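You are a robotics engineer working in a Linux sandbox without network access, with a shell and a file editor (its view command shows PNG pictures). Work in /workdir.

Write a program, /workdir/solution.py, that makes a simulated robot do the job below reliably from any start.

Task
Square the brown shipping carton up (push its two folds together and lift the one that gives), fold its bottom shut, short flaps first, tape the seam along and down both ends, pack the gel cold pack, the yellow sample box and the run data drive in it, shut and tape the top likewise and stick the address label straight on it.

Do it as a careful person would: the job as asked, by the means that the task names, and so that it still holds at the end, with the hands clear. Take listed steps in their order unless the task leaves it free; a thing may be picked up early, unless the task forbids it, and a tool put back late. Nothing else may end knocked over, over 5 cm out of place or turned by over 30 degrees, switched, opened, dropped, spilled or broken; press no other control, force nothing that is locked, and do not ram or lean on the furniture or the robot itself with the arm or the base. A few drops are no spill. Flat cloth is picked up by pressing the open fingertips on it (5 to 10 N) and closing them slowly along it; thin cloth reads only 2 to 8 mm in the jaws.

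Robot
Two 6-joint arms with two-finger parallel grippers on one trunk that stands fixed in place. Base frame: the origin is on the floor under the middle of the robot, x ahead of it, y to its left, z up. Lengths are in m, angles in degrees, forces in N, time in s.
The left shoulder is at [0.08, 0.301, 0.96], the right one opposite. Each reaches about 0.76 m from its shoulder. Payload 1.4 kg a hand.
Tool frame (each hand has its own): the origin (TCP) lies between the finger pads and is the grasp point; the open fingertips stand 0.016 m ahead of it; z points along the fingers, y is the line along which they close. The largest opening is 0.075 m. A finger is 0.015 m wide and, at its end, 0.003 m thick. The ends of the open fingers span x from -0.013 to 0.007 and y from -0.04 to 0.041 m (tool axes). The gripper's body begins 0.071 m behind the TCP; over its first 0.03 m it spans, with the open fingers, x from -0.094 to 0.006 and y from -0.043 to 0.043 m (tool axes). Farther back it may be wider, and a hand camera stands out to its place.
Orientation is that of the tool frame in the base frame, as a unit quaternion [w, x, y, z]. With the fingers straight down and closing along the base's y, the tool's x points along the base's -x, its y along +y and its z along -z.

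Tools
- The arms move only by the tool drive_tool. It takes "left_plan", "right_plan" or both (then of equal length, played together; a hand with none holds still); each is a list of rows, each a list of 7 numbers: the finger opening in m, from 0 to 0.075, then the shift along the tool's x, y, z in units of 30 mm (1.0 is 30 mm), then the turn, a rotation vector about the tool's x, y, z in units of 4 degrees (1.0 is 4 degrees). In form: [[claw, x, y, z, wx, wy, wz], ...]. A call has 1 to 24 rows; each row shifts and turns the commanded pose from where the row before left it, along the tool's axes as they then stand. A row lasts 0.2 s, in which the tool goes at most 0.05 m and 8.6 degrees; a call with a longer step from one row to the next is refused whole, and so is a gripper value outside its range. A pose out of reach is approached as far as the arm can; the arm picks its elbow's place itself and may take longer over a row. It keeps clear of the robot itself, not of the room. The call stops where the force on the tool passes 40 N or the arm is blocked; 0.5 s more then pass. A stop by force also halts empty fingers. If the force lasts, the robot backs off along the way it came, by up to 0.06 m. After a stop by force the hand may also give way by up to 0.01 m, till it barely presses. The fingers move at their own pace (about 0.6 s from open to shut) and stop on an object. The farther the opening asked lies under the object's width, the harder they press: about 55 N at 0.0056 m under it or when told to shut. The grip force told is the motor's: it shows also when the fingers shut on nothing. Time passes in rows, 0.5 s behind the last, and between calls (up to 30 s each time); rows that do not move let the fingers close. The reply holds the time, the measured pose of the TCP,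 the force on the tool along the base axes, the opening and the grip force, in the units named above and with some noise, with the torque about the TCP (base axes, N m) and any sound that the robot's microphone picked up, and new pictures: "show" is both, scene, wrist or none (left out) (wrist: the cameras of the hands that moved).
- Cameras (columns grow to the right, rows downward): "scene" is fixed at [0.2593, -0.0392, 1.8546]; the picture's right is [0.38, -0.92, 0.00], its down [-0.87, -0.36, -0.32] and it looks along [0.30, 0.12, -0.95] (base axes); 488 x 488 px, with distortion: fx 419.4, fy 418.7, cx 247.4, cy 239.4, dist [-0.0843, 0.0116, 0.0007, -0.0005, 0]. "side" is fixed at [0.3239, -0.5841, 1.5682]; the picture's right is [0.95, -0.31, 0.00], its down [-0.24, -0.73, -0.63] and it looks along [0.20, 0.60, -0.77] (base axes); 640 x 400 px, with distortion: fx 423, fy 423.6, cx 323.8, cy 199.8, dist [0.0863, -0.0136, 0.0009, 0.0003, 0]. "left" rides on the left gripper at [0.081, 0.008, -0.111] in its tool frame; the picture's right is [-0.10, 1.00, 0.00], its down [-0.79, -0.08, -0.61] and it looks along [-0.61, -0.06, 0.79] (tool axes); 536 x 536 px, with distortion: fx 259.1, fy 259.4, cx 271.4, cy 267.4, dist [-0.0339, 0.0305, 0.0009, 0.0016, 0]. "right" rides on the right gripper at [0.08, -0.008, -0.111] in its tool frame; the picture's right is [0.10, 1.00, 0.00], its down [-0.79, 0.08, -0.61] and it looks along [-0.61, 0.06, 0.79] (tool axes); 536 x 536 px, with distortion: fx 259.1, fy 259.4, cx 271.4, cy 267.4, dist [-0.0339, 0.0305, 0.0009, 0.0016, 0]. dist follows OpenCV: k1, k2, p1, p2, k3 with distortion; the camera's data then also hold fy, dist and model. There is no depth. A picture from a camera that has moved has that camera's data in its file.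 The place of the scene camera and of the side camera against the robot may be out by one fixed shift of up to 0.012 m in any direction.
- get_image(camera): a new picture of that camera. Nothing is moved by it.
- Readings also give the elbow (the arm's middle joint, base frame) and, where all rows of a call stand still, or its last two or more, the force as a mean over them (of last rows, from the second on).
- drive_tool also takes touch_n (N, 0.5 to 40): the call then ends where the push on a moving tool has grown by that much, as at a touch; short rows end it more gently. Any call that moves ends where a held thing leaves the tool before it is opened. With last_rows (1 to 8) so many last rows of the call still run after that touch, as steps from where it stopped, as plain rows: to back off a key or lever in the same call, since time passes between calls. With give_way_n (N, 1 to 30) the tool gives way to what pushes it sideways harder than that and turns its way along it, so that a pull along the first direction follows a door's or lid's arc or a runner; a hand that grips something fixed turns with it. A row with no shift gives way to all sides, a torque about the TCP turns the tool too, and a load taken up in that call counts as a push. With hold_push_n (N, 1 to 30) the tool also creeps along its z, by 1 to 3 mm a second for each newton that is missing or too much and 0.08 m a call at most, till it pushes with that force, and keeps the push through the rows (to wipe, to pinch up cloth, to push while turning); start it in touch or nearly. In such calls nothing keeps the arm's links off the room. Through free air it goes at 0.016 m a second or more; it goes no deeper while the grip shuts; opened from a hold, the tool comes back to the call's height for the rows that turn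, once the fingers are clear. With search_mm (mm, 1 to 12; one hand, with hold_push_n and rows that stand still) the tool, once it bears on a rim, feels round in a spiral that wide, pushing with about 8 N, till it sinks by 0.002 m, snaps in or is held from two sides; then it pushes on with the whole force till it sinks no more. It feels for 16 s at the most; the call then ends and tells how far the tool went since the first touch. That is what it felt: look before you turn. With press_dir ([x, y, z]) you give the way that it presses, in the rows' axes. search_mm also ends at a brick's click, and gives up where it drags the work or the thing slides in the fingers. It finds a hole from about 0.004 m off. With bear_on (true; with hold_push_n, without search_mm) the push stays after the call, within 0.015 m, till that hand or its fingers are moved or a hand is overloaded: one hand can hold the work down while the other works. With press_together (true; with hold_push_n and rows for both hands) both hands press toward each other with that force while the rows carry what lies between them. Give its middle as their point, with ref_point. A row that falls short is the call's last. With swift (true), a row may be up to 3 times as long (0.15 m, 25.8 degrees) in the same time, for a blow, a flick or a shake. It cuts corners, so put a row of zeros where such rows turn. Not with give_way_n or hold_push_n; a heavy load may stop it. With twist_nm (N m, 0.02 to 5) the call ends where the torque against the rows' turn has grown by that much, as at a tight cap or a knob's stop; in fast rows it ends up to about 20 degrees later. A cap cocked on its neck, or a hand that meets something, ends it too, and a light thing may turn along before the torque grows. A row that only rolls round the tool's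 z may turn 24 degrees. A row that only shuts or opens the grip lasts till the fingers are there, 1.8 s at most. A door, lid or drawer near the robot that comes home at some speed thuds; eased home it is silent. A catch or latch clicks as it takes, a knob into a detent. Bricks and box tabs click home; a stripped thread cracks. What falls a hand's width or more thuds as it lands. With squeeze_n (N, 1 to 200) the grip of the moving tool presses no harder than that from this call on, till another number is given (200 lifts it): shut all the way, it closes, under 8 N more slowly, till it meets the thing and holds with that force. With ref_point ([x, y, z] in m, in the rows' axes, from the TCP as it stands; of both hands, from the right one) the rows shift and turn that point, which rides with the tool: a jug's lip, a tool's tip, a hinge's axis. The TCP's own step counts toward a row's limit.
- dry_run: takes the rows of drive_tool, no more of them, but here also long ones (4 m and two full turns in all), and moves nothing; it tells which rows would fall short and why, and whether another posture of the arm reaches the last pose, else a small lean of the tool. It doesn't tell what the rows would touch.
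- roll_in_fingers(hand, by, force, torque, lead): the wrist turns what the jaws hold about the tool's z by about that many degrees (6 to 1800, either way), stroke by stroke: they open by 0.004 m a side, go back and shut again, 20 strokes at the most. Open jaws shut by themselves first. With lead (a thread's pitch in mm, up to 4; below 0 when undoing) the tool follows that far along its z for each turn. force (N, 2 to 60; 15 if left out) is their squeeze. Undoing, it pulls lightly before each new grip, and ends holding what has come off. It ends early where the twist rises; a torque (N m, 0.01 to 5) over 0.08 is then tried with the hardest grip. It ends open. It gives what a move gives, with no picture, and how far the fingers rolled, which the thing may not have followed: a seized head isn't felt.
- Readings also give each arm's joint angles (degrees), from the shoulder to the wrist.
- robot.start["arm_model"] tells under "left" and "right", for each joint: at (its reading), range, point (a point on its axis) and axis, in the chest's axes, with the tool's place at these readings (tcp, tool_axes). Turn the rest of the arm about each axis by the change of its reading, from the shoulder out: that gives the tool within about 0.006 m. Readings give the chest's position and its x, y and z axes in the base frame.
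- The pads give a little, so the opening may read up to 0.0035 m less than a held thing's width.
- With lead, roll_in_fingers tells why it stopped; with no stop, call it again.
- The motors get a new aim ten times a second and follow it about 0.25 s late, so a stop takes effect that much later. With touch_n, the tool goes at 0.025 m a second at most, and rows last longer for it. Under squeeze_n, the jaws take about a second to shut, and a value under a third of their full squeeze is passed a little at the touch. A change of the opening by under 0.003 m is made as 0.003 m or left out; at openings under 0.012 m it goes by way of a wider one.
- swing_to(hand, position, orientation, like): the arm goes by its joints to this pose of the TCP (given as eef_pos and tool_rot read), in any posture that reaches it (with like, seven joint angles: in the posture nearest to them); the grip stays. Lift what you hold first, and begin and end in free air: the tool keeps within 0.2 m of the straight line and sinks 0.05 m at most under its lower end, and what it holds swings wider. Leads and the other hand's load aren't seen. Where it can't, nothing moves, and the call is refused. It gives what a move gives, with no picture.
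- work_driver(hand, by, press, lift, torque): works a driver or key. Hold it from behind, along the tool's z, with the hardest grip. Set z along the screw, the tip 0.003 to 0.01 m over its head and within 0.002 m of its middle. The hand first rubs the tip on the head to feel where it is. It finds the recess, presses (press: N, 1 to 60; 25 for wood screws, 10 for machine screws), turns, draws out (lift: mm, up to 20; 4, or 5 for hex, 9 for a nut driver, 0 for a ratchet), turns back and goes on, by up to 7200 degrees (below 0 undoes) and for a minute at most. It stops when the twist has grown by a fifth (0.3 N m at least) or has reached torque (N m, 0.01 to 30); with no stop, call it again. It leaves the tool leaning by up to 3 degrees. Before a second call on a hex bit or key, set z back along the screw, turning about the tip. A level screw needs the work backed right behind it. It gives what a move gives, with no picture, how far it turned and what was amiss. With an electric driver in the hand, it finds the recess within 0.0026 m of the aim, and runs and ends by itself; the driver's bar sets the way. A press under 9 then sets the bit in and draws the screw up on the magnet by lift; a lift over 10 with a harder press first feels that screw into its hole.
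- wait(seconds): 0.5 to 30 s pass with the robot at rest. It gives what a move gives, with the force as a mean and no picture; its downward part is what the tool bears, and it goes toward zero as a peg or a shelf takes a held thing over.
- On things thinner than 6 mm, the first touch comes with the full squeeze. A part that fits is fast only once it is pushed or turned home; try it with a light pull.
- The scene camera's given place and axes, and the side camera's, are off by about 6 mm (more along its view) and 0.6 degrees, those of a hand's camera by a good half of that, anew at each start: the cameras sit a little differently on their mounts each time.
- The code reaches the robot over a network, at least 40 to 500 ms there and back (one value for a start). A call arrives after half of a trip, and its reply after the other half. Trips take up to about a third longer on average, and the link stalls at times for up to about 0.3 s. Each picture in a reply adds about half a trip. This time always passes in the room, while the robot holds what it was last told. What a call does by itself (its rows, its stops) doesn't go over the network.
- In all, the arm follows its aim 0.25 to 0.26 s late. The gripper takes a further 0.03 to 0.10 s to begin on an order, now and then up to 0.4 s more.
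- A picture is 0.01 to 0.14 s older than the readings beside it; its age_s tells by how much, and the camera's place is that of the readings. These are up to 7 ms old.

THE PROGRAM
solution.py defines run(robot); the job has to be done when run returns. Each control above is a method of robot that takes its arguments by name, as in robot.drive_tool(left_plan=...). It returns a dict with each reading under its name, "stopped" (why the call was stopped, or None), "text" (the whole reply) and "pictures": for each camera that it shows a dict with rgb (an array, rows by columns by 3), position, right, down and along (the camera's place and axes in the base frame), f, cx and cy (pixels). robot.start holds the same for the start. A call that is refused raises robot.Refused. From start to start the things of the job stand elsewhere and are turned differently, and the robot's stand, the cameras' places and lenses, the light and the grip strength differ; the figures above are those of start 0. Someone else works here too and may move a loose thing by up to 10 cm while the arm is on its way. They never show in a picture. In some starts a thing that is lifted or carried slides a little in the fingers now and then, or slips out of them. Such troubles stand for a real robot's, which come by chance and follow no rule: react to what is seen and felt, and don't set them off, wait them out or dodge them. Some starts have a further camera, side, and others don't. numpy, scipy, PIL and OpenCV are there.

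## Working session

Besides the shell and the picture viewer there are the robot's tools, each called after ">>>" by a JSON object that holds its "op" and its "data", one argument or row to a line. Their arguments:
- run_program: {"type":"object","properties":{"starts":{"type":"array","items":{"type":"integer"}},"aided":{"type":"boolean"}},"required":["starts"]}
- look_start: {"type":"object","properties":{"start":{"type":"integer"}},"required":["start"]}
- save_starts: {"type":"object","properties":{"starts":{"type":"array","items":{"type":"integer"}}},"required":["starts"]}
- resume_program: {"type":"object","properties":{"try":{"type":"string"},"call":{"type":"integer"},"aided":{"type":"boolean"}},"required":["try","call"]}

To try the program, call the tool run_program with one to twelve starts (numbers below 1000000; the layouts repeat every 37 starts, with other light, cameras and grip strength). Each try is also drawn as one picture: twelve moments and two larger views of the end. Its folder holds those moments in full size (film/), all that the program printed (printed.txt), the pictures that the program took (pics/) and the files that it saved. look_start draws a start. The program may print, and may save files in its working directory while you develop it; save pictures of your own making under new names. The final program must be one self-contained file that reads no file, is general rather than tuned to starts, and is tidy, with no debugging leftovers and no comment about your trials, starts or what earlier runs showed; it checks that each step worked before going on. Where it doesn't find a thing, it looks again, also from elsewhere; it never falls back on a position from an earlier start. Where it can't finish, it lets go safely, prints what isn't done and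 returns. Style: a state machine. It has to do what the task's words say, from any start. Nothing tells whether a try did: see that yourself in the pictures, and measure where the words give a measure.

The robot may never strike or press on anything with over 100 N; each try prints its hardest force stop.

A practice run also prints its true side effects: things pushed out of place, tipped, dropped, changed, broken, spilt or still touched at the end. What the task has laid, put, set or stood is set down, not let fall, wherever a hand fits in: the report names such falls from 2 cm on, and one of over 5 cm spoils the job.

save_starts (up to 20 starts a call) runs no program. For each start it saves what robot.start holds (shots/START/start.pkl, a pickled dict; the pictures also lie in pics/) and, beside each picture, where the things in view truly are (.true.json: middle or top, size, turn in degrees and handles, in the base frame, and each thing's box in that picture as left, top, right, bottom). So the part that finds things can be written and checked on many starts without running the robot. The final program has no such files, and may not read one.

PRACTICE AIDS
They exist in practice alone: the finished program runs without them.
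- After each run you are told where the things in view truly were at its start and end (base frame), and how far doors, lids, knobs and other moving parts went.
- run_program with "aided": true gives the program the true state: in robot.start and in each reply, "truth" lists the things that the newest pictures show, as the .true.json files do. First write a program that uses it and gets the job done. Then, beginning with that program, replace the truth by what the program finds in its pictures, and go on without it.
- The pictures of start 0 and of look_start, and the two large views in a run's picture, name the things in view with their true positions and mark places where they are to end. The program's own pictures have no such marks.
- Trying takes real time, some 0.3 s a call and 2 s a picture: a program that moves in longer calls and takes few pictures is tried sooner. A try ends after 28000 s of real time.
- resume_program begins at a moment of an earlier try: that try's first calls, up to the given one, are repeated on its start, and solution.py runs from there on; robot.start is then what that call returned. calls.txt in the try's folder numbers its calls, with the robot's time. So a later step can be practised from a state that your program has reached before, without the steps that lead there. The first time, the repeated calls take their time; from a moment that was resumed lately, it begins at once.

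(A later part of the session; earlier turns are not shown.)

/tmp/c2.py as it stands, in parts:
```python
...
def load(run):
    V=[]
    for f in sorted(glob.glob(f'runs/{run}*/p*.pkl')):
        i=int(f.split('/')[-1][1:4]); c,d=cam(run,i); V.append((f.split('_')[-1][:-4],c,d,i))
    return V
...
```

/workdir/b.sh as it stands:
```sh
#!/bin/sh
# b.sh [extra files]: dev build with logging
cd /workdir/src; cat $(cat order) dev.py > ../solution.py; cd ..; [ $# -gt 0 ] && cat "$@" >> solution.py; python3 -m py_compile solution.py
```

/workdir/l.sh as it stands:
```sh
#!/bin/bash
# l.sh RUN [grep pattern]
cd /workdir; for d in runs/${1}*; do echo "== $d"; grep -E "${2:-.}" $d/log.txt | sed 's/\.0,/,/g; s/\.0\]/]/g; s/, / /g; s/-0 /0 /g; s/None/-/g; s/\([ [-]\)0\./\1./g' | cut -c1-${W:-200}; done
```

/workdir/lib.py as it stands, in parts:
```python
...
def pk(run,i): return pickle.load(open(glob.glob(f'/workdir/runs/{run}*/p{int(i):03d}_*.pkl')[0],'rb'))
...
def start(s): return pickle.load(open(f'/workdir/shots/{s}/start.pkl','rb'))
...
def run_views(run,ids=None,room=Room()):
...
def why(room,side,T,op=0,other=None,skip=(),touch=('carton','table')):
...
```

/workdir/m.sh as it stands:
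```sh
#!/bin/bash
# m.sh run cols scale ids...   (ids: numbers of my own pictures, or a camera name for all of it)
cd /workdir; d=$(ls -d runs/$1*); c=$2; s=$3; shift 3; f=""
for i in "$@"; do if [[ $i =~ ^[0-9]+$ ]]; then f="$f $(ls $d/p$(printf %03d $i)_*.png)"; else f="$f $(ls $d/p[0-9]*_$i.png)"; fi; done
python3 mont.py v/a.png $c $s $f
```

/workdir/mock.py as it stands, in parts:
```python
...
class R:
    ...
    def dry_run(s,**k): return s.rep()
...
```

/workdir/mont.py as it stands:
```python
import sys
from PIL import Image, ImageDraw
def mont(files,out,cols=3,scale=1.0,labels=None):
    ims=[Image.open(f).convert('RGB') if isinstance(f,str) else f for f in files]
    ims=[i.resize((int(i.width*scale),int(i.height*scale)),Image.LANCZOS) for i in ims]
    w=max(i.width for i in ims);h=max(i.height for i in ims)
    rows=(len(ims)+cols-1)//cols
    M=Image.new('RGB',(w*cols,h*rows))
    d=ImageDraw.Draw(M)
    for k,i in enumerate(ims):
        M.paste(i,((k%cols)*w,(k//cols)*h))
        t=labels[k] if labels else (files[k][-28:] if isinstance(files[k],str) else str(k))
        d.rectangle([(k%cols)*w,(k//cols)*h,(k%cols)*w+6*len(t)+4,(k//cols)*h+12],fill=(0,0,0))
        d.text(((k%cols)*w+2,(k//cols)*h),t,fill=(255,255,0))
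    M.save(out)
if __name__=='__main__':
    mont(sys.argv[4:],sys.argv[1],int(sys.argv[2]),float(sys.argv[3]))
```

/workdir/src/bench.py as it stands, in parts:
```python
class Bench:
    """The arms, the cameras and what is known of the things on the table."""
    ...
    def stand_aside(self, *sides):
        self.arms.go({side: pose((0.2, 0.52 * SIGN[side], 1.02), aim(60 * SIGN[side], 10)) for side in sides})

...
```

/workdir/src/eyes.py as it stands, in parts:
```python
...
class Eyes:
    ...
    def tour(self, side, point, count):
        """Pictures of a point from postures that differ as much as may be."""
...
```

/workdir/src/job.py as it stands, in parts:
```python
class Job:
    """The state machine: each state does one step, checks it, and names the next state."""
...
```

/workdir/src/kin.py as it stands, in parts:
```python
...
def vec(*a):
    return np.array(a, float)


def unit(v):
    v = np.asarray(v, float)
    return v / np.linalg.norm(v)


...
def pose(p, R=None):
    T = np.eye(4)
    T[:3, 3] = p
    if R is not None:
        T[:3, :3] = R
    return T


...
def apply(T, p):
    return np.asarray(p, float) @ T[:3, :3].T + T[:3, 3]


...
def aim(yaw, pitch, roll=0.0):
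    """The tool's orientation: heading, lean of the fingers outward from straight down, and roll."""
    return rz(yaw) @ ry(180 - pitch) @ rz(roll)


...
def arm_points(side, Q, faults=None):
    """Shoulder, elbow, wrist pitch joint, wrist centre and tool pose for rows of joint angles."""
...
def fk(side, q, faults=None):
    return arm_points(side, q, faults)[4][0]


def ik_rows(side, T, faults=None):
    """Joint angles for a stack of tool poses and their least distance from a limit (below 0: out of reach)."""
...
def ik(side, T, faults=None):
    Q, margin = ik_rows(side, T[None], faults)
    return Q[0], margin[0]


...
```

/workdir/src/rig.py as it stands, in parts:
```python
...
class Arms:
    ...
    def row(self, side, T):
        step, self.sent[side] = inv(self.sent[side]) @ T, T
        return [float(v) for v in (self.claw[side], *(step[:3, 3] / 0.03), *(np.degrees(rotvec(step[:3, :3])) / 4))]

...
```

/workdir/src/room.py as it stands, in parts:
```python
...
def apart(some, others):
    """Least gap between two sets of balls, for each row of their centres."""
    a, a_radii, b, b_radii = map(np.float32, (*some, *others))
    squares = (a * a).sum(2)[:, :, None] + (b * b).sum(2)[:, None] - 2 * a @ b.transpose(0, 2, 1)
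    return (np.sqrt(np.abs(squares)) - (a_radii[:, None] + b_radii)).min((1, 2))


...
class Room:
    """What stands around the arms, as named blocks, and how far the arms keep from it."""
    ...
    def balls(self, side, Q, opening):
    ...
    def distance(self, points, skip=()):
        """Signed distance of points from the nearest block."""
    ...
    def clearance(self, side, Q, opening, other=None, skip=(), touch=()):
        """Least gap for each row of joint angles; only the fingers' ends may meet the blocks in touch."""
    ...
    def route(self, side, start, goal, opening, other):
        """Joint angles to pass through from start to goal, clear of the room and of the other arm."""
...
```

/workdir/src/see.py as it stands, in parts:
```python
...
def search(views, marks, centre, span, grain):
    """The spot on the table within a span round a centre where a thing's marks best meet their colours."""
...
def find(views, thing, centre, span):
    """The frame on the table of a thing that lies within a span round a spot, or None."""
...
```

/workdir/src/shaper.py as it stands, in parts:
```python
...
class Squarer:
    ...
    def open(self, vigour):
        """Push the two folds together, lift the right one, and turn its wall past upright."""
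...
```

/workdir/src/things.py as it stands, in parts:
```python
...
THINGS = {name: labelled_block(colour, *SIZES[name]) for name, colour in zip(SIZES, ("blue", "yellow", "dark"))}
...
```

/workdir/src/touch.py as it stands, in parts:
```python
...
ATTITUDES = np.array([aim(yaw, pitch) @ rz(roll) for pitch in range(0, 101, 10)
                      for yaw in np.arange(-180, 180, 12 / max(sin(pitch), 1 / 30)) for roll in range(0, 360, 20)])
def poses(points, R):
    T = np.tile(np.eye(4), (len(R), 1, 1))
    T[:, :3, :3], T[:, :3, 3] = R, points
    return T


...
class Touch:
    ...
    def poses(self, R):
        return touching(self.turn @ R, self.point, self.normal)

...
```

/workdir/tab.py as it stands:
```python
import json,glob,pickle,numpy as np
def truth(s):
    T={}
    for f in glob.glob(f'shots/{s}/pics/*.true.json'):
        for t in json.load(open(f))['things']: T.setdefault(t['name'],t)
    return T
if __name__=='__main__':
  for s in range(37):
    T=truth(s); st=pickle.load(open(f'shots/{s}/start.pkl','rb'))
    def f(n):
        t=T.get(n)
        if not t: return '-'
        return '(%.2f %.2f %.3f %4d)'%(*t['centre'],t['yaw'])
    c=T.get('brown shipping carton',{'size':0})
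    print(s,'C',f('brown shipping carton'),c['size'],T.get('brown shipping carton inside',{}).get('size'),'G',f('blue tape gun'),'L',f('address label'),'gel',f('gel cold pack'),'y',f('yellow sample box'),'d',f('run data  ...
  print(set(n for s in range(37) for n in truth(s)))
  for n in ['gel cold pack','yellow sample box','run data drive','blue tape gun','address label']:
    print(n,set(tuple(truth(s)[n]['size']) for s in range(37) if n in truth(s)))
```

>>> {"op": "run_program", "data": {
  "starts": [3],
  "aided": true
}}

```text
start 3: the program ran to its end; ended at 267 s after 143 calls; force stops 0; side effects: none; picture: runs/052_start3/film.png
truly, at the start (base frame, m): brown shipping carton middle [0.489, 0.168, 0.742], turned -91.0 degrees; gel cold pack middle [0.426, 0.609, 0.757], turned -134.0 degrees; brown shipping carton inside top [0.444, 0.168, 0.828], turned -91.0 degrees; yellow sample box middle [0.485, 0.538, 0.765], turned -137.0 degrees; run data drive middle [0.544, 0.467, 0.754], turned -141.0 degrees; address label middle [0.391, -0.358, 0.821], turned -88.0 degrees; brown shipping carton back bottom flap middle [0.392, -0.001, 0.752], turned to 0.0 degrees (shut 90.0, open 0.0); brown shipping carton right bottom flap middle [0.396, -0.036, 0.745], turned to -0.0 degrees (shut 90.0, open 0.0); brown shipping carton front bottom flap middle [0.395, 0.169, 0.742], turned to 0.0 degrees (shut 90.0, open 0.0); brown shipping carton back wall middle [0.486, -0.002, 0.752], turned to 178.0 degrees (shut 90.0, open 0.0); brown shipping carton left bottom flap middle [0.399, 0.204, 0.749], turned to 0.0 degrees (shut 90.0, open 0.0); blue tape gun middle [0.43, -0.203, 0.774], turned 12.0 degrees; brown shipping carton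 left wall middle [0.489, 0.203, 0.749], turned to 2.0 degrees (shut 90.0, open 0.0); brown shipping carton back top flap middle [0.58, -0.004, 0.752], turned to 0.0 degrees (shut 90.0, open 0.0); outgoing goods board middle [0.485, 0.538, 0.742], turned -140.0 degrees; brown shipping carton front top flap middle [0.583, 0.166, 0.742], turned to 0.0 degrees (shut 90.0, open 0.0)
truly, at the end (base frame, m): brown shipping carton middle [0.489, 0.168, 0.742], turned -91.0 degrees; gel cold pack middle [0.426, 0.609, 0.757], turned -134.0 degrees; brown shipping carton inside top [0.444, 0.168, 0.828], turned -91.0 degrees; yellow sample box middle [0.485, 0.538, 0.765], turned -137.0 degrees; run data drive middle [0.544, 0.467, 0.754], turned -141.0 degrees; address label middle [0.391, -0.358, 0.821], turned -88.0 degrees; brown shipping carton back bottom flap middle [0.392, -0.001, 0.752], turned to 0.0 degrees (shut 90.0, open 0.0); brown shipping carton front bottom flap middle [0.395, 0.169, 0.742], turned to 0.0 degrees (shut 90.0, open 0.0); brown shipping carton left bottom flap middle [0.399, 0.204, 0.749], turned to 0.0 degrees (shut 90.0, open 0.0); brown shipping carton back wall middle [0.486, -0.002, 0.752], turned to 178.0 degrees (shut 90.0, open 0.0); brown shipping carton left wall middle [0.489, 0.203, 0.749], turned to 2.0 degrees (shut 90.0, open 0.0); blue tape gun middle [0.43, -0.203, 0.774], turned 12.0 degrees; label feeder middle [0.417, -0.357, 0.782], turned -88.0 degrees; brown shipping carton back top flap middle [0.58, -0.004, 0.752], turned to 0.0 degrees (shut 90.0, open 0.0); brown shipping carton front top flap middle [0.583, 0.166, 0.742], turned to 0.0 degrees (shut 90.0, open 0.0); brown shipping carton left top flap middle [0.579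, 0.201, 0.749], turned to 0.0 degrees (shut 90.0, open 0.0)
truly, parts that move: brown shipping carton back bottom flap turns from 90 (shut) to 0 (open) degrees: 0 at the start, 0 to 0 on the way, 0 at the end; brown shipping carton right bottom flap turns from 90 (shut) to 0 (open) degrees: -0 at the start, -0 to -0 on the way, -0 at the end; brown shipping carton front bottom flap turns from 90 (shut) to 0 (open) degrees: 0 at the start, 0 to 0 on the way, 0 at the end; brown shipping carton back wall turns from 90 (shut) to 0 (open) degrees: 178 at the start, 178 to 178 on the way, 178 at the end; brown shipping carton left bottom flap turns from 90 (shut) to 0 (open) degrees: 0 at the start, 0 to 0 on the way, 0 at the end; brown shipping carton left wall turns from 90 (shut) to 0 (open) degrees: 2 at the start, 2 to 2 on the way, 2 at the end; brown shipping carton back top flap turns from 90 (shut) to 0 (open) degrees: 0 at the start, 0 to 0 on the way, 0 at the end; brown shipping carton front top flap turns from 90 (shut) to 0 (open) degrees: 0 at the start, 0 to 0 on the way, 0 at the end
```

```bash
cd /workdir && ./l.sh 052 | head -70
```

```text
== runs/052_start3
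STATE survey #0 sim 0 real 0 cpu 0
  >>#15 ["left hand out of reach approached as far as the arm can: row 6 (row 6: the arm would meet the robot's body; short by .006 m and 1.0 degrees)"]
  >>#16 ["left hand out of reach approached as far as the arm can: row 1 (row 1: the arm would meet the robot's body; short by .007 m and 2.0 degrees)"]
  >>#17 ["left hand out of reach approached as far as the arm can: row 1 (row 1: the arm would meet the robot's body; short by .007 m and 1.0 degrees)"]
!! again an arm was stopped on its way
STATE survey #17 sim 34 real 49 cpu 1
  >>#33 ["left hand out of reach approached as far as the arm can: row 6 (row 6: the arm would meet the robot's body; short by .007 m and 1.0 degrees)"]
  >>#34 ["left hand out of reach approached as far as the arm can: row 1 (row 1: the arm would meet the robot's body; short by .009 m and 1.0 degrees)"]
  >>#35 ["left hand out of reach approached as far as the arm can: row 1 (row 1: the arm would meet the robot's body; short by .007 m and 1.0 degrees)"]
!! again an arm was stopped on its way
STATE survey #35 sim 67 real 101 cpu 2
  >>#51 ["left hand out of reach approached as far as the arm can: row 6 (row 6: the arm would meet the robot's body; short by .007 m and 1.0 degrees)"]
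  >>#52 ["left hand out of reach approached as far as the arm can: row 1 (row 1: the arm would meet the robot's body; short by .008 m and 2.0 degrees)"]
  >>#53 ["left hand out of reach approached as far as the arm can: row 1 (row 1: the arm would meet the robot's body; short by .007 m and 2.0 degrees)"]
!! again an arm was stopped on its way
STATE survey #53 sim 100 real 149 cpu 2
  >>#69 ["left hand out of reach approached as far as the arm can: row 6 (row 6: the arm would meet the robot's body; short by .005 m and 1.0 degrees)"]
  >>#70 ["left hand out of reach approached as far as the arm can: row 1 (row 1: the arm would meet the robot's body; short by .008 m and 2.0 degrees)"]
  >>#71 ["left hand out of reach approached as far as the arm can: row 1 (row 1: the arm would meet the robot's body; short by .008 m and 2.0 degrees)"]
!! again an arm was stopped on its way
STATE survey #71 sim 134 real 196 cpu 3
  >>#87 ["left hand out of reach approached as far as the arm can: row 6 (row 6: the arm would meet the robot's body; short by .005 m and 1.0 degrees)"]
  >>#88 ["left hand out of reach approached as far as the arm can: row 1 (row 1: the arm would meet the robot's body; short by .008 m and 2.0 degrees)"]
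  >>#89 ["left hand out of reach approached as far as the arm can: row 1 (row 1: the arm would meet the robot's body; short by .008 m and 2.0 degrees)"]
!! again an arm was stopped on its way
STATE survey #89 sim 167 real 240 cpu 4
  >>#105 ["left hand out of reach approached as far as the arm can: row 6 (row 6: the arm would meet the robot's body; short by .005 m and 1.0 degrees)"]
  >>#106 ["left hand out of reach approached as far as the arm can: row 1 (row 1: the arm would meet the robot's body; short by .007 m and 2.0 degrees)"]
  >>#107 ["left hand out of reach approached as far as the arm can: row 1 (row 1: the arm would meet the robot's body; short by .007 m and 1.0 degrees)"]
!! again an arm was stopped on its way
STATE survey #107 sim 201 real 280 cpu 4
  >>#123 ["left hand out of reach approached as far as the arm can: row 6 (row 6: the arm would meet the robot's body; short by .006 m and 1.0 degrees)"]
  >>#124 ["left hand out of reach approached as far as the arm can: row 1 (row 1: the arm would meet the robot's body; short by .008 m and 2.0 degrees)"]
  >>#125 ["left hand out of reach approached as far as the arm can: row 1 (row 1: the arm would meet the robot's body; short by .008 m and 2.0 degrees)"]
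!! again an arm was stopped on its way
STATE survey #125 sim 234 real 317 cpu 5
  >>#141 ["left hand out of reach approached as far as the arm can: row 6 (row 6: the arm would meet the robot's body; short by .004 m and .0 degrees)"]
  >>#142 ["left hand out of reach approached as far as the arm can: row 1 (row 1: the arm would meet the robot's body; short by .01 m and 2.0 degrees)"]
  >>#143 ["left hand out of reach approached as far as the arm can: row 1 (row 1: the arm would meet the robot's body; short by .009 m and 2.0 degrees)"]
!! again an arm was stopped on its way
STATE survey #143 sim 267 real 353 cpu 5
!! END Traceback (most recent call last):
  File "solution.py" line 1818 in dev_run
    state = job.step(state)
  File "solution.py" line 1741 in step
    raise GiveUp("the step %s didn't succeed" % state)
<run_path>.GiveUp: the step survey didn't succeed
END survey #143 real 353
```

```bash
cd /workdir && export OMP_NUM_THREADS=1 && sed -n 10,18p runs/052*/calls.txt | cut -c1-250; cat > /tmp/a.py <<'E'
exec(open('/workdir/lib.py').read())
r=Room()
for p,a in (((0.2,.52,1.02),60),((0.24,.54,1.0),55),((0.22,.58,1.02),60)):
    T=pose(p,aim(a,10)); q,m=ik('left',T); print(q,m,[x[0] for x in arm_points('left',q)[:4]])
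for i in range(1,10):
    d=pk('052',i); print(i,d['n'],d['r']['left_joint angles'],d['r']['left_eef_pos'])
E
python3 /tmp/a.py; ./m.sh 052 4 0.7 3 4 7 8 9 10 11 12
```

```text
10 19.5 s drive_tool
11 19.8 s get_image
12 23.2 s drive_tool
13 23.6 s get_image
14 29.4 s drive_tool
15 31.4 s drive_tool
16 32.5 s drive_tool
17 33.5 s drive_tool
18 37.0 s drive_tool
[-57.659  -1.436  95.987  75.458  90.406   2.306] 12.54197392967167 [array([0.071, 0.317, 0.96 ]), array([0.067, 0.311, 1.224]), array([0.2  , 0.522, 1.264]), array([0.207, 0.533, 1.191])]
[-53.216   6.596  92.152  71.256  90.31    1.757] 16.74362151143319 [array([0.072, 0.316, 0.96 ]), array([0.09 , 0.34 , 1.222]), array([0.241, 0.542, 1.244]), array([0.248, 0.552, 1.171])]
[-60.244  12.279  80.898  76.823  89.958  -0.24 ] 11.177031483998903 [array([0.07 , 0.317, 0.96 ]), array([0.098, 0.366, 1.218]), array([0.221, 0.581, 1.264]), array([0.227, 0.593, 1.191])]
1 3 [46.2, 4.6, 0.0, 92.1, 68.3, 103.1, 0.0] [0.3019, 0.1024, 1.0146]
2 4 [46.2, 4.6, 0.0, 92.1, 68.3, 103.1, 0.0] [0.3019, 0.1024, 1.0146]
3 6 [-57.0, -1.2, 0.0, 96.1, 75.5, 90.7, 2.6] [0.2016, 0.5184, 1.0187]
4 7 [-57.0, -1.2, 0.0, 96.1, 75.5, 90.7, 2.6] [0.2016, 0.5184, 1.0187]
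5 9 [-8.6, 41.8, 0.0, 90.1, 53.2, 40.5, 82.9] [0.4784, 0.2068, 0.8902]
6 11 [39.0, 9.8, 0.0, 88.4, 64.7, 101.1, 33.0] [0.3387, 0.0849, 1.0031]
7 13 [22.3, -13.2, 0.0, 143.7, 9.8, 84.7, 93.4] [0.3497, 0.117, 0.9241]
8 21 [46.5, 3.9, 0.0, 91.8, 69.4, 103.4, 0.2] [0.2981, 0.1047, 1.0195]
9 22 [46.5, 3.9, 0.0, 91.8, 69.4, 103.4, 0.2] [0.2981, 0.1047, 1.0195]
```

View /workdir/v/a.png

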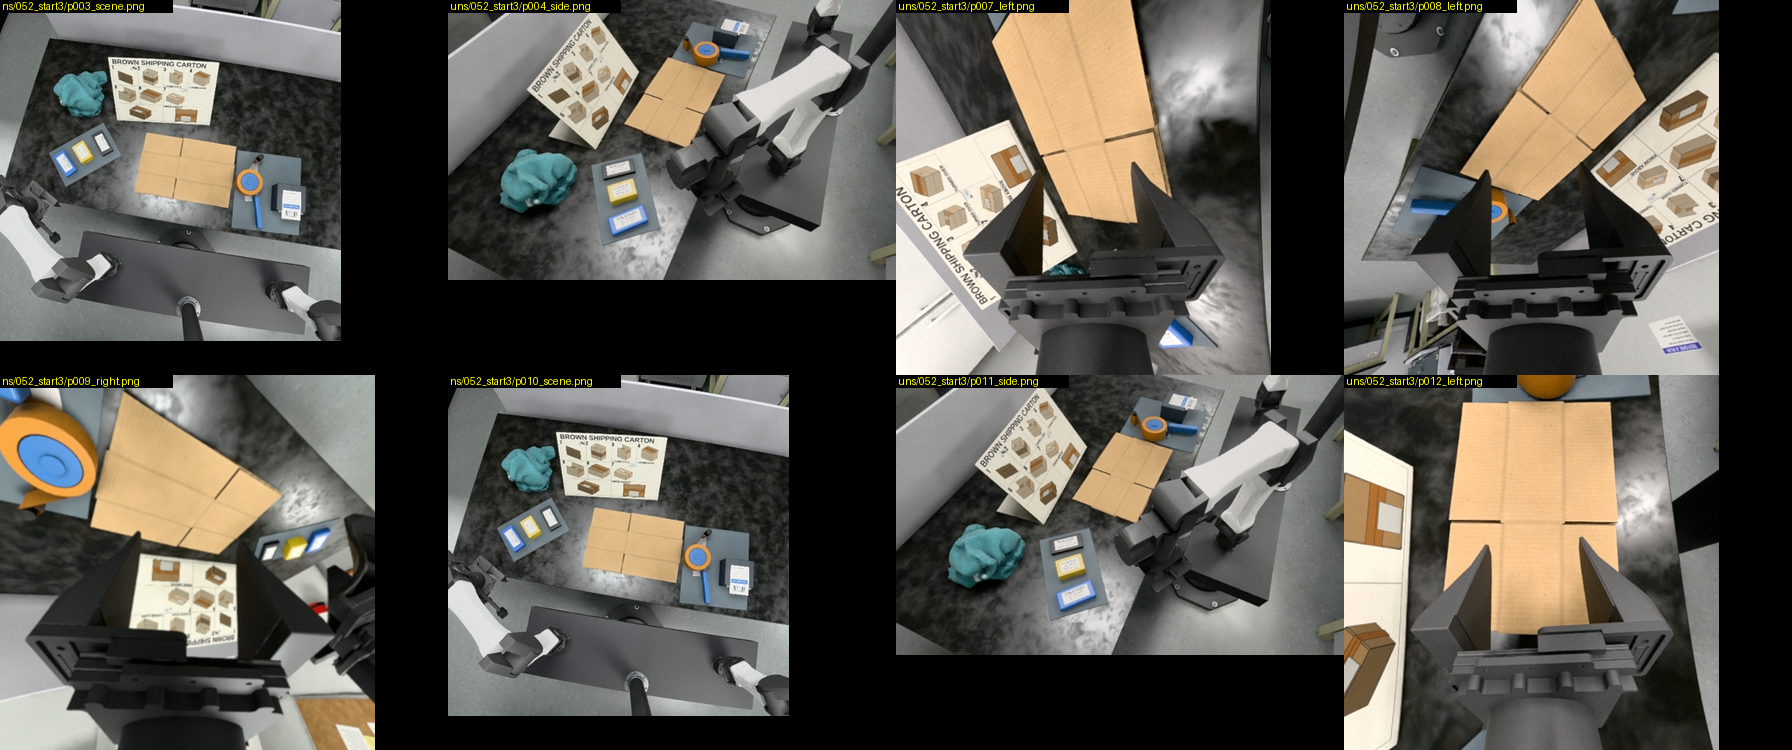

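```bash
cd /workdir && export OMP_NUM_THREADS=1 && ls runs/052*/ | grep -v '^p[0-9]' | head -20; cat > /tmp/a.py <<'E'
exec(open('/workdir/lib.py').read())
class R: start=start(3)
b=Bench(R); a=b.arms; a.reply=pk('052',4)['r']
def go(t):
    (k,T),=t.items(); Q=a.route(k,T,1); print('to',Q[-1].round(),T[:3,3],len(Q)); 
    if len(Q)>24:
        for q in Q[26:]: print('   ',why(b.room,k,fk(k,q),.075,touch=()),fk(k,q)[:3,3],arm_points(k,q)[1])
    a.reply[k+'_joint angles']=np.insert(Q[-1],2,0)
a.go=go; b.eyes.look=lambda *n:[]
V=run_views('052',[3,4]); F=find(V,THINGS['flat carton'],vec(.45,.1,0),vec(.25,.3,70))
b.eyes.tour('left',apply(F,(0,-.085,.01)),6)
E
python3 /tmp/a.py
```

```text
calls.txt
film
film.png
log.txt
pics
printed.txt
s0000_survey.pk
s0017_survey.pk
s0035_survey.pk
s0053_survey.pk
s0071_survey.pk
s0089_survey.pk
s0107_survey.pk
s0125_survey.pk
s0143_survey.pk
solution.py
to [-9. 42. 90. 54. 40. 83.] [0.477 0.206 0.891] 12
to [ 39.  10.  89.  64. 101.  33.] [0.337 0.087 1.   ] 17
to [ 22. -13. 144.  10.  85.  94.] [0.35  0.117 0.925] 12
to [ 81.  23. 117.  49. 150. -19.] [0.248 0.065 0.917] 30
    (array([ 79.,   9., 114.,  55., 147., -14.]), 31, [(0.075, 'own'), (0.089, 'stand', 'fin')]) [0.253 0.072 0.978] [[0.072 0.24  1.221]]
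    (array([ 81.,  10., 113.,  56., 149., -18.]), 29, [(0.077, 'own'), (0.094, 'stand', 'fin')]) [0.249 0.064 0.985] [[0.071 0.234 1.22 ]]
    (array([ 81.,  16., 115.,  53., 150., -19.]), 28, [(0.067, 'stand', 'fb'), (0.074, 'unseen low', 'tip')]) [0.248 0.061 0.958] [[0.074 0.21  1.214]]
    (array([ 81.,  23., 117.,  49., 150., -19.]), 28, [(0.024, 'stand', 'fb'), (0.034, 'unseen low', 'tip')]) [0.248 0.065 0.917] [[0.078 0.18  1.204]]
to [ 46. -21. 135.  31. 111. -92.] [0.337 0.156 0.987] 8
to [ 18.  27.  84.  58.  73. -95.] [0.479 0.158 0.924] 6
```

```bash
cd /workdir && cat src/x1.py; head -c 900 runs/051*/log.txt
```

```text
GUN_BALLS = np.array([(-0.045, 0, 0, 0.022), (0, 0, 0, 0.02), (0.05, 0, 0, 0.025), (0.19, -0.008, 0, 0.034), (0.228, -0.028, 0.011, 0.019), (0.228, -0.028, -0.011, 0.019)]
                     + [(0.127 + 0.025 * cos(a), 0.026 + 0.025 * sin(a), 0, 0.035) for a in range(0, 360, 72)])
NATURAL = pose((0.012, 0, -0.008), axes([0, 0, -1], [-1, 0, 0]))
REVERSED = pose((0.03, 0, -0.008), axes([0, 0, -1], [1, 0, 0]))
ROLLER = vec(0.235, -0.033, 0)
def holding(g, grasp):
    if grasp is None: return g.carry('right')
    b = inv(grasp); g.carry('right', np.column_stack([apply(b, GUN_BALLS[:, :3]), GUN_BALLS[:, 3]]), 4.3, apply(b, (0.11, 0.005, 0)), apply(b, ROLLER) if grasp is REVERSED else TIP)
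def take_gun(g, grasp):
    G = g.gun(); g.furnish(); g.claw['right'] = 0.06
    g.go(dict(right=moved(G @ grasp, (0, 0, 0.07)))); g.settle(dict(right=moved(G @ grasp, (0, 0, 0.04)))); g.settle(dict(right=G @ grasp))
    g.grip('right', 0, squeeze_n=200); g.stat('shut', ['right']); g.room.drop('gun')
    holding(g, grasp)
    g.move(dict(right=moved(G @ grasp, (0, 0, 0.08))), step=0.015); log('lifted off by', g.left_over(dict(right=moved(G @ grasp, (0, 0, 0.08))))['right'])
def put_gun(g, grasp, G):
    g.go(dict(right=moved(G @ grasp, (0, 0, 0.08)))); g.settle(dict(right=moved(G @ grasp, (0, 0, 0.025)))); log('trim', g.trim['right']); g.move(dict(right=moved(G @ grasp, (0, 0, -0.005))), step=0.008)
    holding(g, None); g.trim['right'] *= 0; g.move(dict(right=g.at('right')), step=0.008); g.grip('right', 0.06); g.move(dict(right=moved(g.at('right'), (0, 0, 0.09))))
def gun_at(B, y, z, psi, x=0.0):
    """tool pose with the roller's middle at (x, y, z) of the box frame"""
    G = pose((x, y, z), rx(-psi) @ axes([-1, 0, 0], [0, 0, -1])) @ pose(-ROLLER)
    return B @ G @ REVERSED
TOP = 0.0525
def hold_pose(B, y, z, pitch=30): return Touch(apply(B, (0, y, TOP + z)), UP).pose(B[:3, :3] @ aim(-90, pitch))
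def view(g, side, point, along, d):
    T = np.tile(np.eye(4), (len(ATTITUDES), 1, 1)); T[:, :3, :3] = ATTITUDES
    T[:, :3, 3] = point - ATTITUDES @ apply(CAM[side], (0, 0, d)); like = ATTITUDES @ CAM[side][:3, 2] @ unit(along); T, like = T[like > 0.6], like[like > 0.6]
    v = rate(g.room, side, [T], 0.075, None, [g.balls(other_side(side))]); i = np.argmax(np.minimum(v, 1) + 2 * like); log('view', float(v[i]), float(like[i]))
    g.go({side: T[i]}); g.pic(side)
```

```bash
cd /workdir && tail -22 runs/051*/solution.py; head -c 1200 runs/051*/printed.txt
```

```text
    if k not in T or DEV['fresh'][k] < DEV['n'] - 4: return None
    t = T[k]
    if n == 'tape gun': return vec(*t['handles'][0][:2], heading(np.array(t['centre']) - t['handles'][0]) - 10.5)
    x = vec(*t['centre'][:2], t['yaw'] + (0 if n in SIZES else 90))
    return spot(on_table(x) @ pose((-0.091, 0, 0))) if n == 'leaflet' else x
def told(s, n, F):
    x, score, doubt, share = find.last; t = true_spot(n); e = None if t is None else vec(*(x - t)[:2] * 1000, wrap(x[2] - t[2], 180)).round()
    log('!! find' if F is None or (e is not None and np.abs(e).max() > 7) else 'find', n, 'p%d' % DEV['pic'], x, 'err', e, round(float(score), 2), round(float(share), 2), F is not None)
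Bench.told = told

def run(robot):
    DEV['job'] = b = Bench(robot); a = b.arms; b.stand_aside('left'); rnd = np.random.default_rng(3); out = []
    def gun(B, z, psi, lam, skew): return B @ pose((0, .136, .0525 + z), ry(skew) @ rx(-psi) @ axes([-1, 0, 0], [0, 0, -1])) @ pose((-.235, .033, 0)) @ pose((0.03, 0, -0.008), ry(-lam) @ axes([0, 0, -1], [1, 0, 0]))
    a.claw['right'] = 0.022; a.go(dict(right=gun(pose((.44, 0, .792), rz(55)), .1, 55, 0, 0))); sent = dict(a.sent); b.eyes.overview()
    for n in range(400):
        p = (*rnd.uniform((.36, -.12, 25), (.52, .14, 85)), rnd.uniform(50, 65), rnd.choice([0, 8, 16]), rnd.uniform(0, 15)); B = pose((*p[:2], .792), rz(p[2]))
        T = np.array([gun(B, z, *p[3:]) for z in np.r_[.12, np.linspace(.06, -.094, 23)]]); a.sent = dict(sent)
        if ik('right', T[0])[1] < 0: continue
        try: r = robot.dry_run(right_plan=[a.row('right', t) for t in T])['text']
        except robot.Refused as e: r = 'refused ' + str(e)
        out.append((p, T, r))
    pickle.dump(out, open('dry.pkl', 'wb'))
```

```bash
cd /workdir && cat > /tmp/probe.py <<'E'

def run(robot):
    DEV['job'] = job = Job(robot); b = job.bench; a = b.arms; b.stand_aside('right'); rnd = np.random.default_rng(3); out = []
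    a.go(dict(left=pose((.36,.2,1.0),aim(-20,30)))); sent = dict(a.sent); room = Room()
    while len(out) < 450:
        R = ATTITUDES[rnd.integers(len(ATTITUDES))]; p = rnd.uniform((.15,-.05,.75),(.42,.45,.98)); d = unit(vec(rnd.uniform(.1,1),0,rnd.uniform(0,1)))
        T = poses(p + np.linspace(.11,0,23)[:,None]*d, np.array([R]*23)); Q, m = ik_rows('left', T)
        if m.min() < 2: continue
        g = room.clearance('left', Q, 0.075)
        if g[0] < .05 or g[-1] > 0.0: continue
        a.sent = dict(sent)
        try: r = robot.dry_run(left_plan=[a.row('left', t) for t in T])['text']
        except robot.Refused as e: r = 'refused ' + str(e)
        out.append((Q, T, r))
    pickle.dump(out, open('dry.pkl', 'wb'))
E
./b.sh /tmp/probe.py
```

```text
(no output)
```

>>> {"op": "run_program", "data": {
  "starts": [3],
  "aided": true
}}

```text
start 3: the program ran to its end; ended at 153 s after 452 calls; force stops 0; side effects: none; picture: runs/053_start3/film.png
truly, at the start (base frame, m): brown shipping carton middle [0.489, 0.168, 0.742], turned -91.0 degrees; gel cold pack middle [0.426, 0.609, 0.757], turned -134.0 degrees; brown shipping carton inside top [0.444, 0.168, 0.828], turned -91.0 degrees; yellow sample box middle [0.485, 0.538, 0.765], turned -137.0 degrees; run data drive middle [0.544, 0.467, 0.754], turned -141.0 degrees; address label middle [0.391, -0.358, 0.821], turned -88.0 degrees; brown shipping carton back bottom flap middle [0.392, -0.001, 0.752], turned to 0.0 degrees (shut 90.0, open 0.0); brown shipping carton right bottom flap middle [0.396, -0.036, 0.745], turned to -0.0 degrees (shut 90.0, open 0.0); brown shipping carton front bottom flap middle [0.395, 0.169, 0.742], turned to 0.0 degrees (shut 90.0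, open 0.0); brown shipping carton back wall middle [0.486, -0.002, 0.752], turned to 178.0 degrees (shut 90.0, open 0.0); brown shipping carton left bottom flap middle [0.399, 0.204, 0.749], turned to 0.0 degrees (shut 90.0, open 0.0); blue tape gun middle [0.43, -0.203, 0.774], turned 12.0 degrees; brown shipping carton left wall middle [0.489, 0.203, 0.749], turned to 2.0 degrees (shut 90.0, open 0.0); brown shipping carton back top flap middle [0.58, -0.004, 0.752], turned to 0.0 degrees (shut 90.0, open 0.0); outgoing goods board middle [0.485, 0.538, 0.742], turned -140.0 degrees; brown shipping carton front top flap middle [0.583, 0.166, 0.742], turned to 0.0 degrees (shut 90.0, open 0.0)
truly, at the end (base frame, m): brown shipping carton middle [0.489, 0.168, 0.742], turned -91.0 degrees; gel cold pack middle [0.426, 0.609, 0.757], turned -134.0 degrees; brown shipping carton inside top [0.444, 0.168, 0.828], turned -91.0 degrees; yellow sample box middle [0.485, 0.538, 0.765], turned -137.0 degrees; run data drive middle [0.544, 0.467, 0.754], turned -141.0 degrees; address label middle [0.391, -0.358, 0.821], turned -88.0 degrees; brown shipping carton left bottom flap middle [0.399, 0.204, 0.749], turned to 0.0 degrees (shut 90.0, open 0.0); brown shipping carton front bottom flap middle [0.395, 0.169, 0.742], turned to 0.0 degrees (shut 90.0, open 0.0); brown shipping carton left wall middle [0.489, 0.203, 0.749], turned to 2.0 degrees (shut 90.0, open 0.0); brown shipping carton back bottom flap middle [0.392, -0.001, 0.752], turned to 0.0 degrees (shut 90.0, open 0.0); brown shipping carton left top flap middle [0.579, 0.201, 0.749], turned to 0.0 degrees (shut 90.0, open 0.0); brown shipping carton front top flap middle [0.583, 0.166, 0.742], turned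 to 0.0 degrees (shut 90.0, open 0.0); brown shipping carton back wall middle [0.486, -0.002, 0.752], turned to 178.0 degrees (shut 90.0, open 0.0); brown shipping carton right bottom flap middle [0.396, -0.036, 0.745], turned to -0.0 degrees (shut 90.0, open 0.0); label feeder middle [0.417, -0.357, 0.782], turned -88.0 degrees; brown shipping carton back top flap middle [0.58, -0.004, 0.752], turned to 0.0 degrees (shut 90.0, open 0.0)
truly, parts that move: brown shipping carton back bottom flap turns from 90 (shut) to 0 (open) degrees: 0 at the start, 0 to 0 on the way, 0 at the end; brown shipping carton right bottom flap turns from 90 (shut) to 0 (open) degrees: -0 at the start, -0 to -0 on the way, -0 at the end; brown shipping carton front bottom flap turns from 90 (shut) to 0 (open) degrees: 0 at the start, 0 to 0 on the way, 0 at the end; brown shipping carton back wall turns from 90 (shut) to 0 (open) degrees: 178 at the start, 178 to 178 on the way, 178 at the end; brown shipping carton left bottom flap turns from 90 (shut) to 0 (open) degrees: 0 at the start, 0 to 0 on the way, 0 at the end; brown shipping carton left wall turns from 90 (shut) to 0 (open) degrees: 2 at the start, 2 to 2 on the way, 2 at the end; brown shipping carton back top flap turns from 90 (shut) to 0 (open) degrees: 0 at the start, 0 to 0 on the way, 0 at the end; brown shipping carton front top flap turns from 90 (shut) to 0 (open) degrees: 0 at the start, 0 to 0 on the way, 0 at the end
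```

```bash
cd /workdir && export OMP_NUM_THREADS=1 && cat > /tmp/a.py <<'E'
exec(open('/workdir/lib.py').read())
import re
D=pickle.load(open(glob.glob('runs/053*/dry.pkl')[0],'rb'))
print(D[0][2][:500]); print(Counter(tuple(sorted(set(re.findall(r'row \d+: ([^;]*);',r)))) for _,_,r in D))
room=Room(); N=['tip']*2+['fin']*2+['fb']*2+['fb2']*2+['body']*2+['body2']*2+['motor','cam','brk']+['wrist','pitch','elbow','fore','fore','fore','up','up','up','sh']
out={}
for Q,T,r in D:
    m=re.search(r"row (\d+): ([^;]*);",r)
    if not m or 'body' not in m[2]: continue
    i=int(m[1])-1
    if i==0: continue
    c,rad=room.balls('left',Q[i],.075); g=(room.distance(c[0])-rad)[:-1]; g[13:15]=1; k=g.argmin()
    own=apart((c[:,:-10],rad[:-10]),(c[:,-3:],rad[-3:]+.02))[0]
    out.setdefault(N[k],[]).append((g[k],*c[0,k],own))
for k,v in out.items():
    v=np.array(v); print(k,len(v),np.percentile(v[:,0],[0,10,50,90,100])); print(v[np.argsort(-v[:,0])[:3]])
E
python3 /tmp/a.py
```

```text
left hand would fall short: row 18, 19, 20, 21, 22, 23 (row 18: the arm would meet the robot's body; short by 0.005 m and 0.0 degrees; no clear posture reaches the last pose from here)
Counter({("the arm would meet the robot's body",): 222, (): 222, ('joint 6 at its end (1 is at the shoulder)',): 5, ('joint 4 at its end (1 is at the shoulder)',): 1})
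tip 75 [-0.03  -0.023 -0.003  0.073  0.098]
[[ 0.098  0.232  0.339  0.95  -0.029]
 [ 0.092  0.269  0.239  0.91  -0.029]
 [ 0.084  0.234  0.188  0.933 -0.029]]
body 29 [-0.02  -0.011  0.038  0.07   0.076]
[[0.076 0.234 0.005 0.945 0.207]
 [0.075 0.262 0.162 0.922 0.091]
 [0.075 0.257 0.382 0.927 0.059]]
fin 23 [-0.028 -0.022 -0.015  0.002  0.051]
[[ 0.051  0.227  0.362  0.904 -0.007]
 [ 0.037  0.213  0.226  0.897 -0.019]
 [ 0.003  0.202  0.403  0.855  0.053]]
body2 39 [-0.026 -0.018 -0.005  0.011  0.098]
[[ 0.098  0.149  0.211  0.98  -0.019]
 [ 0.023  0.174  0.398  0.905  0.017]
 [ 0.019  0.144  0.053  0.901  0.096]]
fb2 22 [-0.013 -0.013  0.002  0.024  0.038]
[[ 0.038  0.192  0.375  0.911 -0.019]
 [ 0.031  0.16   0.356  0.904 -0.009]
 [ 0.024  0.16   0.046  0.897  0.12 ]]
wrist 12 [-0.034 -0.031 -0.018  0.029  0.061]
[[0.061 0.264 0.291 0.923 0.089]
 [0.029 0.249 0.117 0.889 0.065]
 [0.025 0.198 0.469 0.915 0.102]]
fb 15 [-0.021 -0.018 -0.007  0.065  0.093]
[[ 0.093  0.257  0.296  0.937 -0.027]
 [ 0.068  0.212  0.029  0.935  0.183]
 [ 0.06   0.204  0.397  0.928 -0.009]]
motor 4 [-0.021 -0.02  -0.017 -0.01  -0.007]
[[-0.007  0.201 -0.077  0.879  0.119]
 [-0.016  0.184  0.088  0.875  0.054]
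 [-0.017  0.187  0.004  0.873  0.178]]
pitch 1 [-0.011 -0.011 -0.011 -0.011 -0.011]
[[-0.011  0.19   0.375  0.887  0.131]]
up 1 [0.103 0.103 0.103 0.103 0.103]
[[ 0.103  0.03   0.308  0.998 -0.026]]
elbow 1 [0.084 0.084 0.084 0.084 0.084]
[[ 0.084 -0.075  0.169  1.122 -0.026]]
```

```bash
cd /workdir && export OMP_NUM_THREADS=1 && cat > /tmp/a.py <<'E'
exec(open('/workdir/lib.py').read())
import re
D=pickle.load(open(glob.glob('runs/053*/dry.pkl')[0],'rb'))
room=Room(); N=['tip']*2+['fin']*2+['fb']*2+['fb2']*2+['body']*2+['body2']*2+['motor','cam','brk']+['wrist','pitch','elbow','fore','fore','fore','up','up','up','sh']
n=0
for Q,T,r in D:
    m=re.search(r"row (\d+): ([^;]*);",r)
    if not m or 'body' not in m[2]: continue
    i=int(m[1])-1
    if i==0: continue
    c,rad=room.balls('left',Q[i],.075); g=(room.distance(c[0])-rad)[:-1]; cam=g[13]; g[13:15]=1; k=g.argmin()
    own=apart((c[:,:-10],rad[:-10]),(c[:,-3:],rad[-3:]+.02))[0]
    if g[k]>.012 and own>0: print(i,N[k],'%.3f cam %.3f own %.3f'%(g[k],cam,own),'camat',c[0,13],'x',T[i][:3,0].round(1),'z',T[i][:3,2].round(1),Q[i].round())
c,rad=room.balls('left',vec(81,23,117,49,150,-19),.075); print((room.distance(c[0])-rad),c[0,13])
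E
python3 /tmp/a.py
```

```text
22 body 0.075 cam -0.016 own 0.059 camat [0.182 0.359 0.861] x [-0.7  0.  -0.7] z [ 0.5  0.7 -0.5] [ -4.  -9. 165. -23. 133.  -8.]
22 body 0.066 cam -0.023 own 0.066 camat [0.184 0.372 0.851] x [-0.4 -0.3 -0.9] z [ 0.9 -0.2 -0.3] [-43. -17. 170. -29.  38.  -8.]
17 wrist 0.029 cam -0.019 own 0.065 camat [0.184 0.233 0.858] x [-0.8  0.6 -0.2] z [ 0.6  0.8 -0.2] [ 44.  36. 128.  45. 169.  40.]
14 fb2 0.024 cam 0.156 own 0.120 camat [0.191 0.067 1.033] x [0.4 0.6 0.7] z [ 0.7  0.3 -0.6] [ 83.  27. 112.  59. 137. -45.]
17 fb 0.037 cam -0.020 own 0.045 camat [0.187 0.293 0.822] x [-0.4 -0.1 -0.9] z [ 0.2  1.  -0.2] [ 17.   5. 153.  39. 170.  88.]
18 fb 0.068 cam -0.004 own 0.183 camat [ 0.131 -0.026  0.873] x [-0.3 -0.1 -0.9] z [ 0.9  0.2 -0.3] [ 79.  21. 111.  49. 160.  92.]
21 wrist 0.025 cam -0.022 own 0.102 camat [0.185 0.381 0.811] x [-0.5 -0.5 -0.8] z [ 0.8 -0.5 -0.2] [-51.  15. 157. -20.  11. -21.]
20 body 0.030 cam -0.014 own 0.178 camat [ 0.163 -0.011  0.863] x [-0.8  0.6 -0.1] z [ 0.5  0.4 -0.8] [ 67.  58.  72.  67. 127.  37.]
12 body 0.028 cam -0.002 own 0.161 camat [0.139 0.05  0.875] x [-1.  -0.3 -0.2] z [ 0.3 -0.8 -0.5] [ 43.  22. 156. -56.  68.  66.]
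20 body 0.049 cam 0.001 own 0.062 camat [0.16  0.415 0.878] x [-1.  -0.3 -0.2] z [ 0.3 -0.8 -0.5] [-44.  33. 122.  59.  37. -50.]
13 body 0.055 cam 0.001 own 0.071 camat [0.153 0.171 0.878] x [-0.9 -0.  -0.5] z [ 0.2 -0.9 -0.3] [ 22.   3. 165. -45.  39.  33.]
20 fb 0.037 cam -0.029 own 0.067 camat [0.178 0.281 0.832] x [-0.6  0.3 -0.7] z [ 0.4 -0.6 -0.6] [  7.  -9. 167. -17.  55. -15.]
20 body 0.039 cam -0.018 own 0.093 camat [0.189 0.096 0.846] x [-0.4 -0.6 -0.7] z [ 0.7  0.3 -0.6] [ 47.  -3. 153.   8. 136.  81.]
21 body 0.053 cam -0.015 own 0.219 camat [ 0.182 -0.046  0.862] x [-0.7 -0.5 -0.5] z [ 0.6 -0.1 -0.8] [ 58.  20. 129.   1. 117.  78.]
10 body2 0.023 cam 0.167 own 0.017 camat [0.179 0.333 1.044] x [-0.  -0.6  0.8] z [ 0.5 -0.7 -0.5] [-57.   6. 147.  61.  37.  30.]
15 fb2 0.021 cam 0.148 own 0.151 camat [0.221 0.042 1.021] x [0.5 0.6 0.6] z [ 0.6  0.3 -0.8] [ 79.  31. 103.  58. 128. -51.]
13 tip 0.034 cam -0.004 own 0.055 camat [0.167 0.212 0.873] x [-1.   0.2 -0.2] z [-0.1 -0.9 -0.5] [ 16.  18. 147.   0.  31.   8.]
8 body2 0.019 cam 0.170 own 0.096 camat [0.167 0.092 1.047] x [0.2 0.4 0.9] z [ 0.9  0.2 -0.3] [ 85.  21. 129.  47. 159. -53.]
22 body 0.058 cam -0.027 own 0.095 camat [0.18  0.193 0.834] x [-0.8  0.3 -0.5] z [ 0.6  0.3 -0.8] [ 41.  14. 146.   2. 126.  20.]
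12 body2 0.016 cam 0.147 own 0.222 camat [0.278 0.015 0.996] x [0.7 0.5 0.5] z [ 0.6 -0.1 -0.8] [ 75.  24. 117.  17. 125. -84.]
17 fb 0.043 cam -0.010 own 0.181 camat [0.155 0.038 0.867] x [-0.4  0.4 -0.8] z [ 0.8 -0.2 -0.5] [ 73.  13. 131.  -6. 138.  20.]
22 wrist 0.025 cam -0.022 own 0.075 camat [0.185 0.37  0.848] x [-0.4 -0.9 -0.2] z [ 0.9 -0.4 -0.2] [-59.  32. 156. -51.  14.  34.]
19 body 0.051 cam -0.017 own 0.061 camat [0.19  0.325 0.853] x [-0.7 -0.5 -0.5] z [ 0.4  0.3 -0.9] [-20.  -2. 156.  -4.  98.  14.]
19 body 0.032 cam -0.018 own 0.182 camat [0.189 0.007 0.802] x [-0.6 -0.5 -0.6] z [ 0.3  0.6 -0.8] [ 54.  37. 113.  51. 125. 103.]
17 body 0.045 cam -0.014 own 0.068 camat [0.142 0.175 0.863] x [-0.7  0.  -0.7] z [ 0.5  0.7 -0.5] [ 49.  12. 136.  55. 147.  77.]
20 body 0.031 cam -0.012 own 0.187 camat [0.139 0.028 0.865] x [-0.9  0.1 -0.3] z [ 0.3 -0.  -0.9] [ 58.  24. 121.  22. 106.  51.]
18 body 0.028 cam -0.008 own 0.079 camat [0.171 0.424 0.869] x [-0.4 -0.8  0.5] z [ 0.7 -0.6 -0.3] [-64.  51. 120.  42.  24.  -5.]
17 body 0.069 cam -0.022 own 0.062 camat [0.185 0.304 0.845] x [-0.9  0.1 -0.4] z [ 0.3  0.8 -0.5] [ 13.  14. 150.   3. 149.  14.]
22 body 0.075 cam -0.014 own 0.091 camat [0.179 0.148 0.863] x [-0.6 -0.2 -0.8] z [ 0.5 -0.8 -0.2] [ 25.   4. 173. -75.  57.  34.]
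19 body 0.053 cam -0.019 own 0.086 camat [0.188 0.224 0.832] x [-0.7 -0.3 -0.6] z [ 0.6  0.3 -0.8] [ 15.  -3. 162. -11. 115.  33.]
22 wrist 0.061 cam -0.022 own 0.089 camat [0.185 0.274 0.812] x [-0.8 -0.2 -0.5] z [ 0.5  0.1 -0.9] [  2.  11. 160. -20.  97.  13.]
20 tip 0.034 cam 0.001 own 0.061 camat [0.14  0.173 0.878] x [-0.6  0.3 -0.7] z [-0.  -0.9 -0.3] [ 34. -12. 164. -30.  38.  13.]
20 body 0.067 cam -0.025 own 0.054 camat [0.181 0.297 0.852] x [-0.9  0.  -0.5] z [ 0.4 -0.5 -0.8] [ -6.   1. 156.  -2.  58.  -7.]
18 body 0.038 cam -0.008 own 0.056 camat [0.161 0.396 0.869] x [-0.9 -0.4 -0.2] z [ 0.4 -0.3 -0.9] [-42.  13. 141.  19.  61. -16.]
18 body 0.037 cam -0.029 own 0.074 camat [0.178 0.404 0.816] x [-0.6  0.3 -0.8] z [ 0.7 -0.3 -0.6] [-30.  -4. 166. -18.  52. -41.]
21 body 0.076 cam -0.006 own 0.207 camat [ 0.174 -0.033  0.871] x [-0.4 -0.3 -0.9] z [ 0.9 -0.2 -0.3] [ 69.  11. 138. -27. 140.  46.]
21 body 0.033 cam -0.011 own 0.065 camat [0.19  0.366 0.865] x [-0.5 -0.9 -0.1] z [ 0.7 -0.3 -0.6] [-51.  18. 147.  -3.  42.  13.]
[0.12  0.05  0.107 0.033 0.104 0.039 0.089 0.024 0.087 0.058 0.064 0.036 0.069 0.13  0.121 0.083 0.103 0.133 0.112 0.101 0.102 0.164 0.182 0.123 0.053] [0.159 0.114 1.007]
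```

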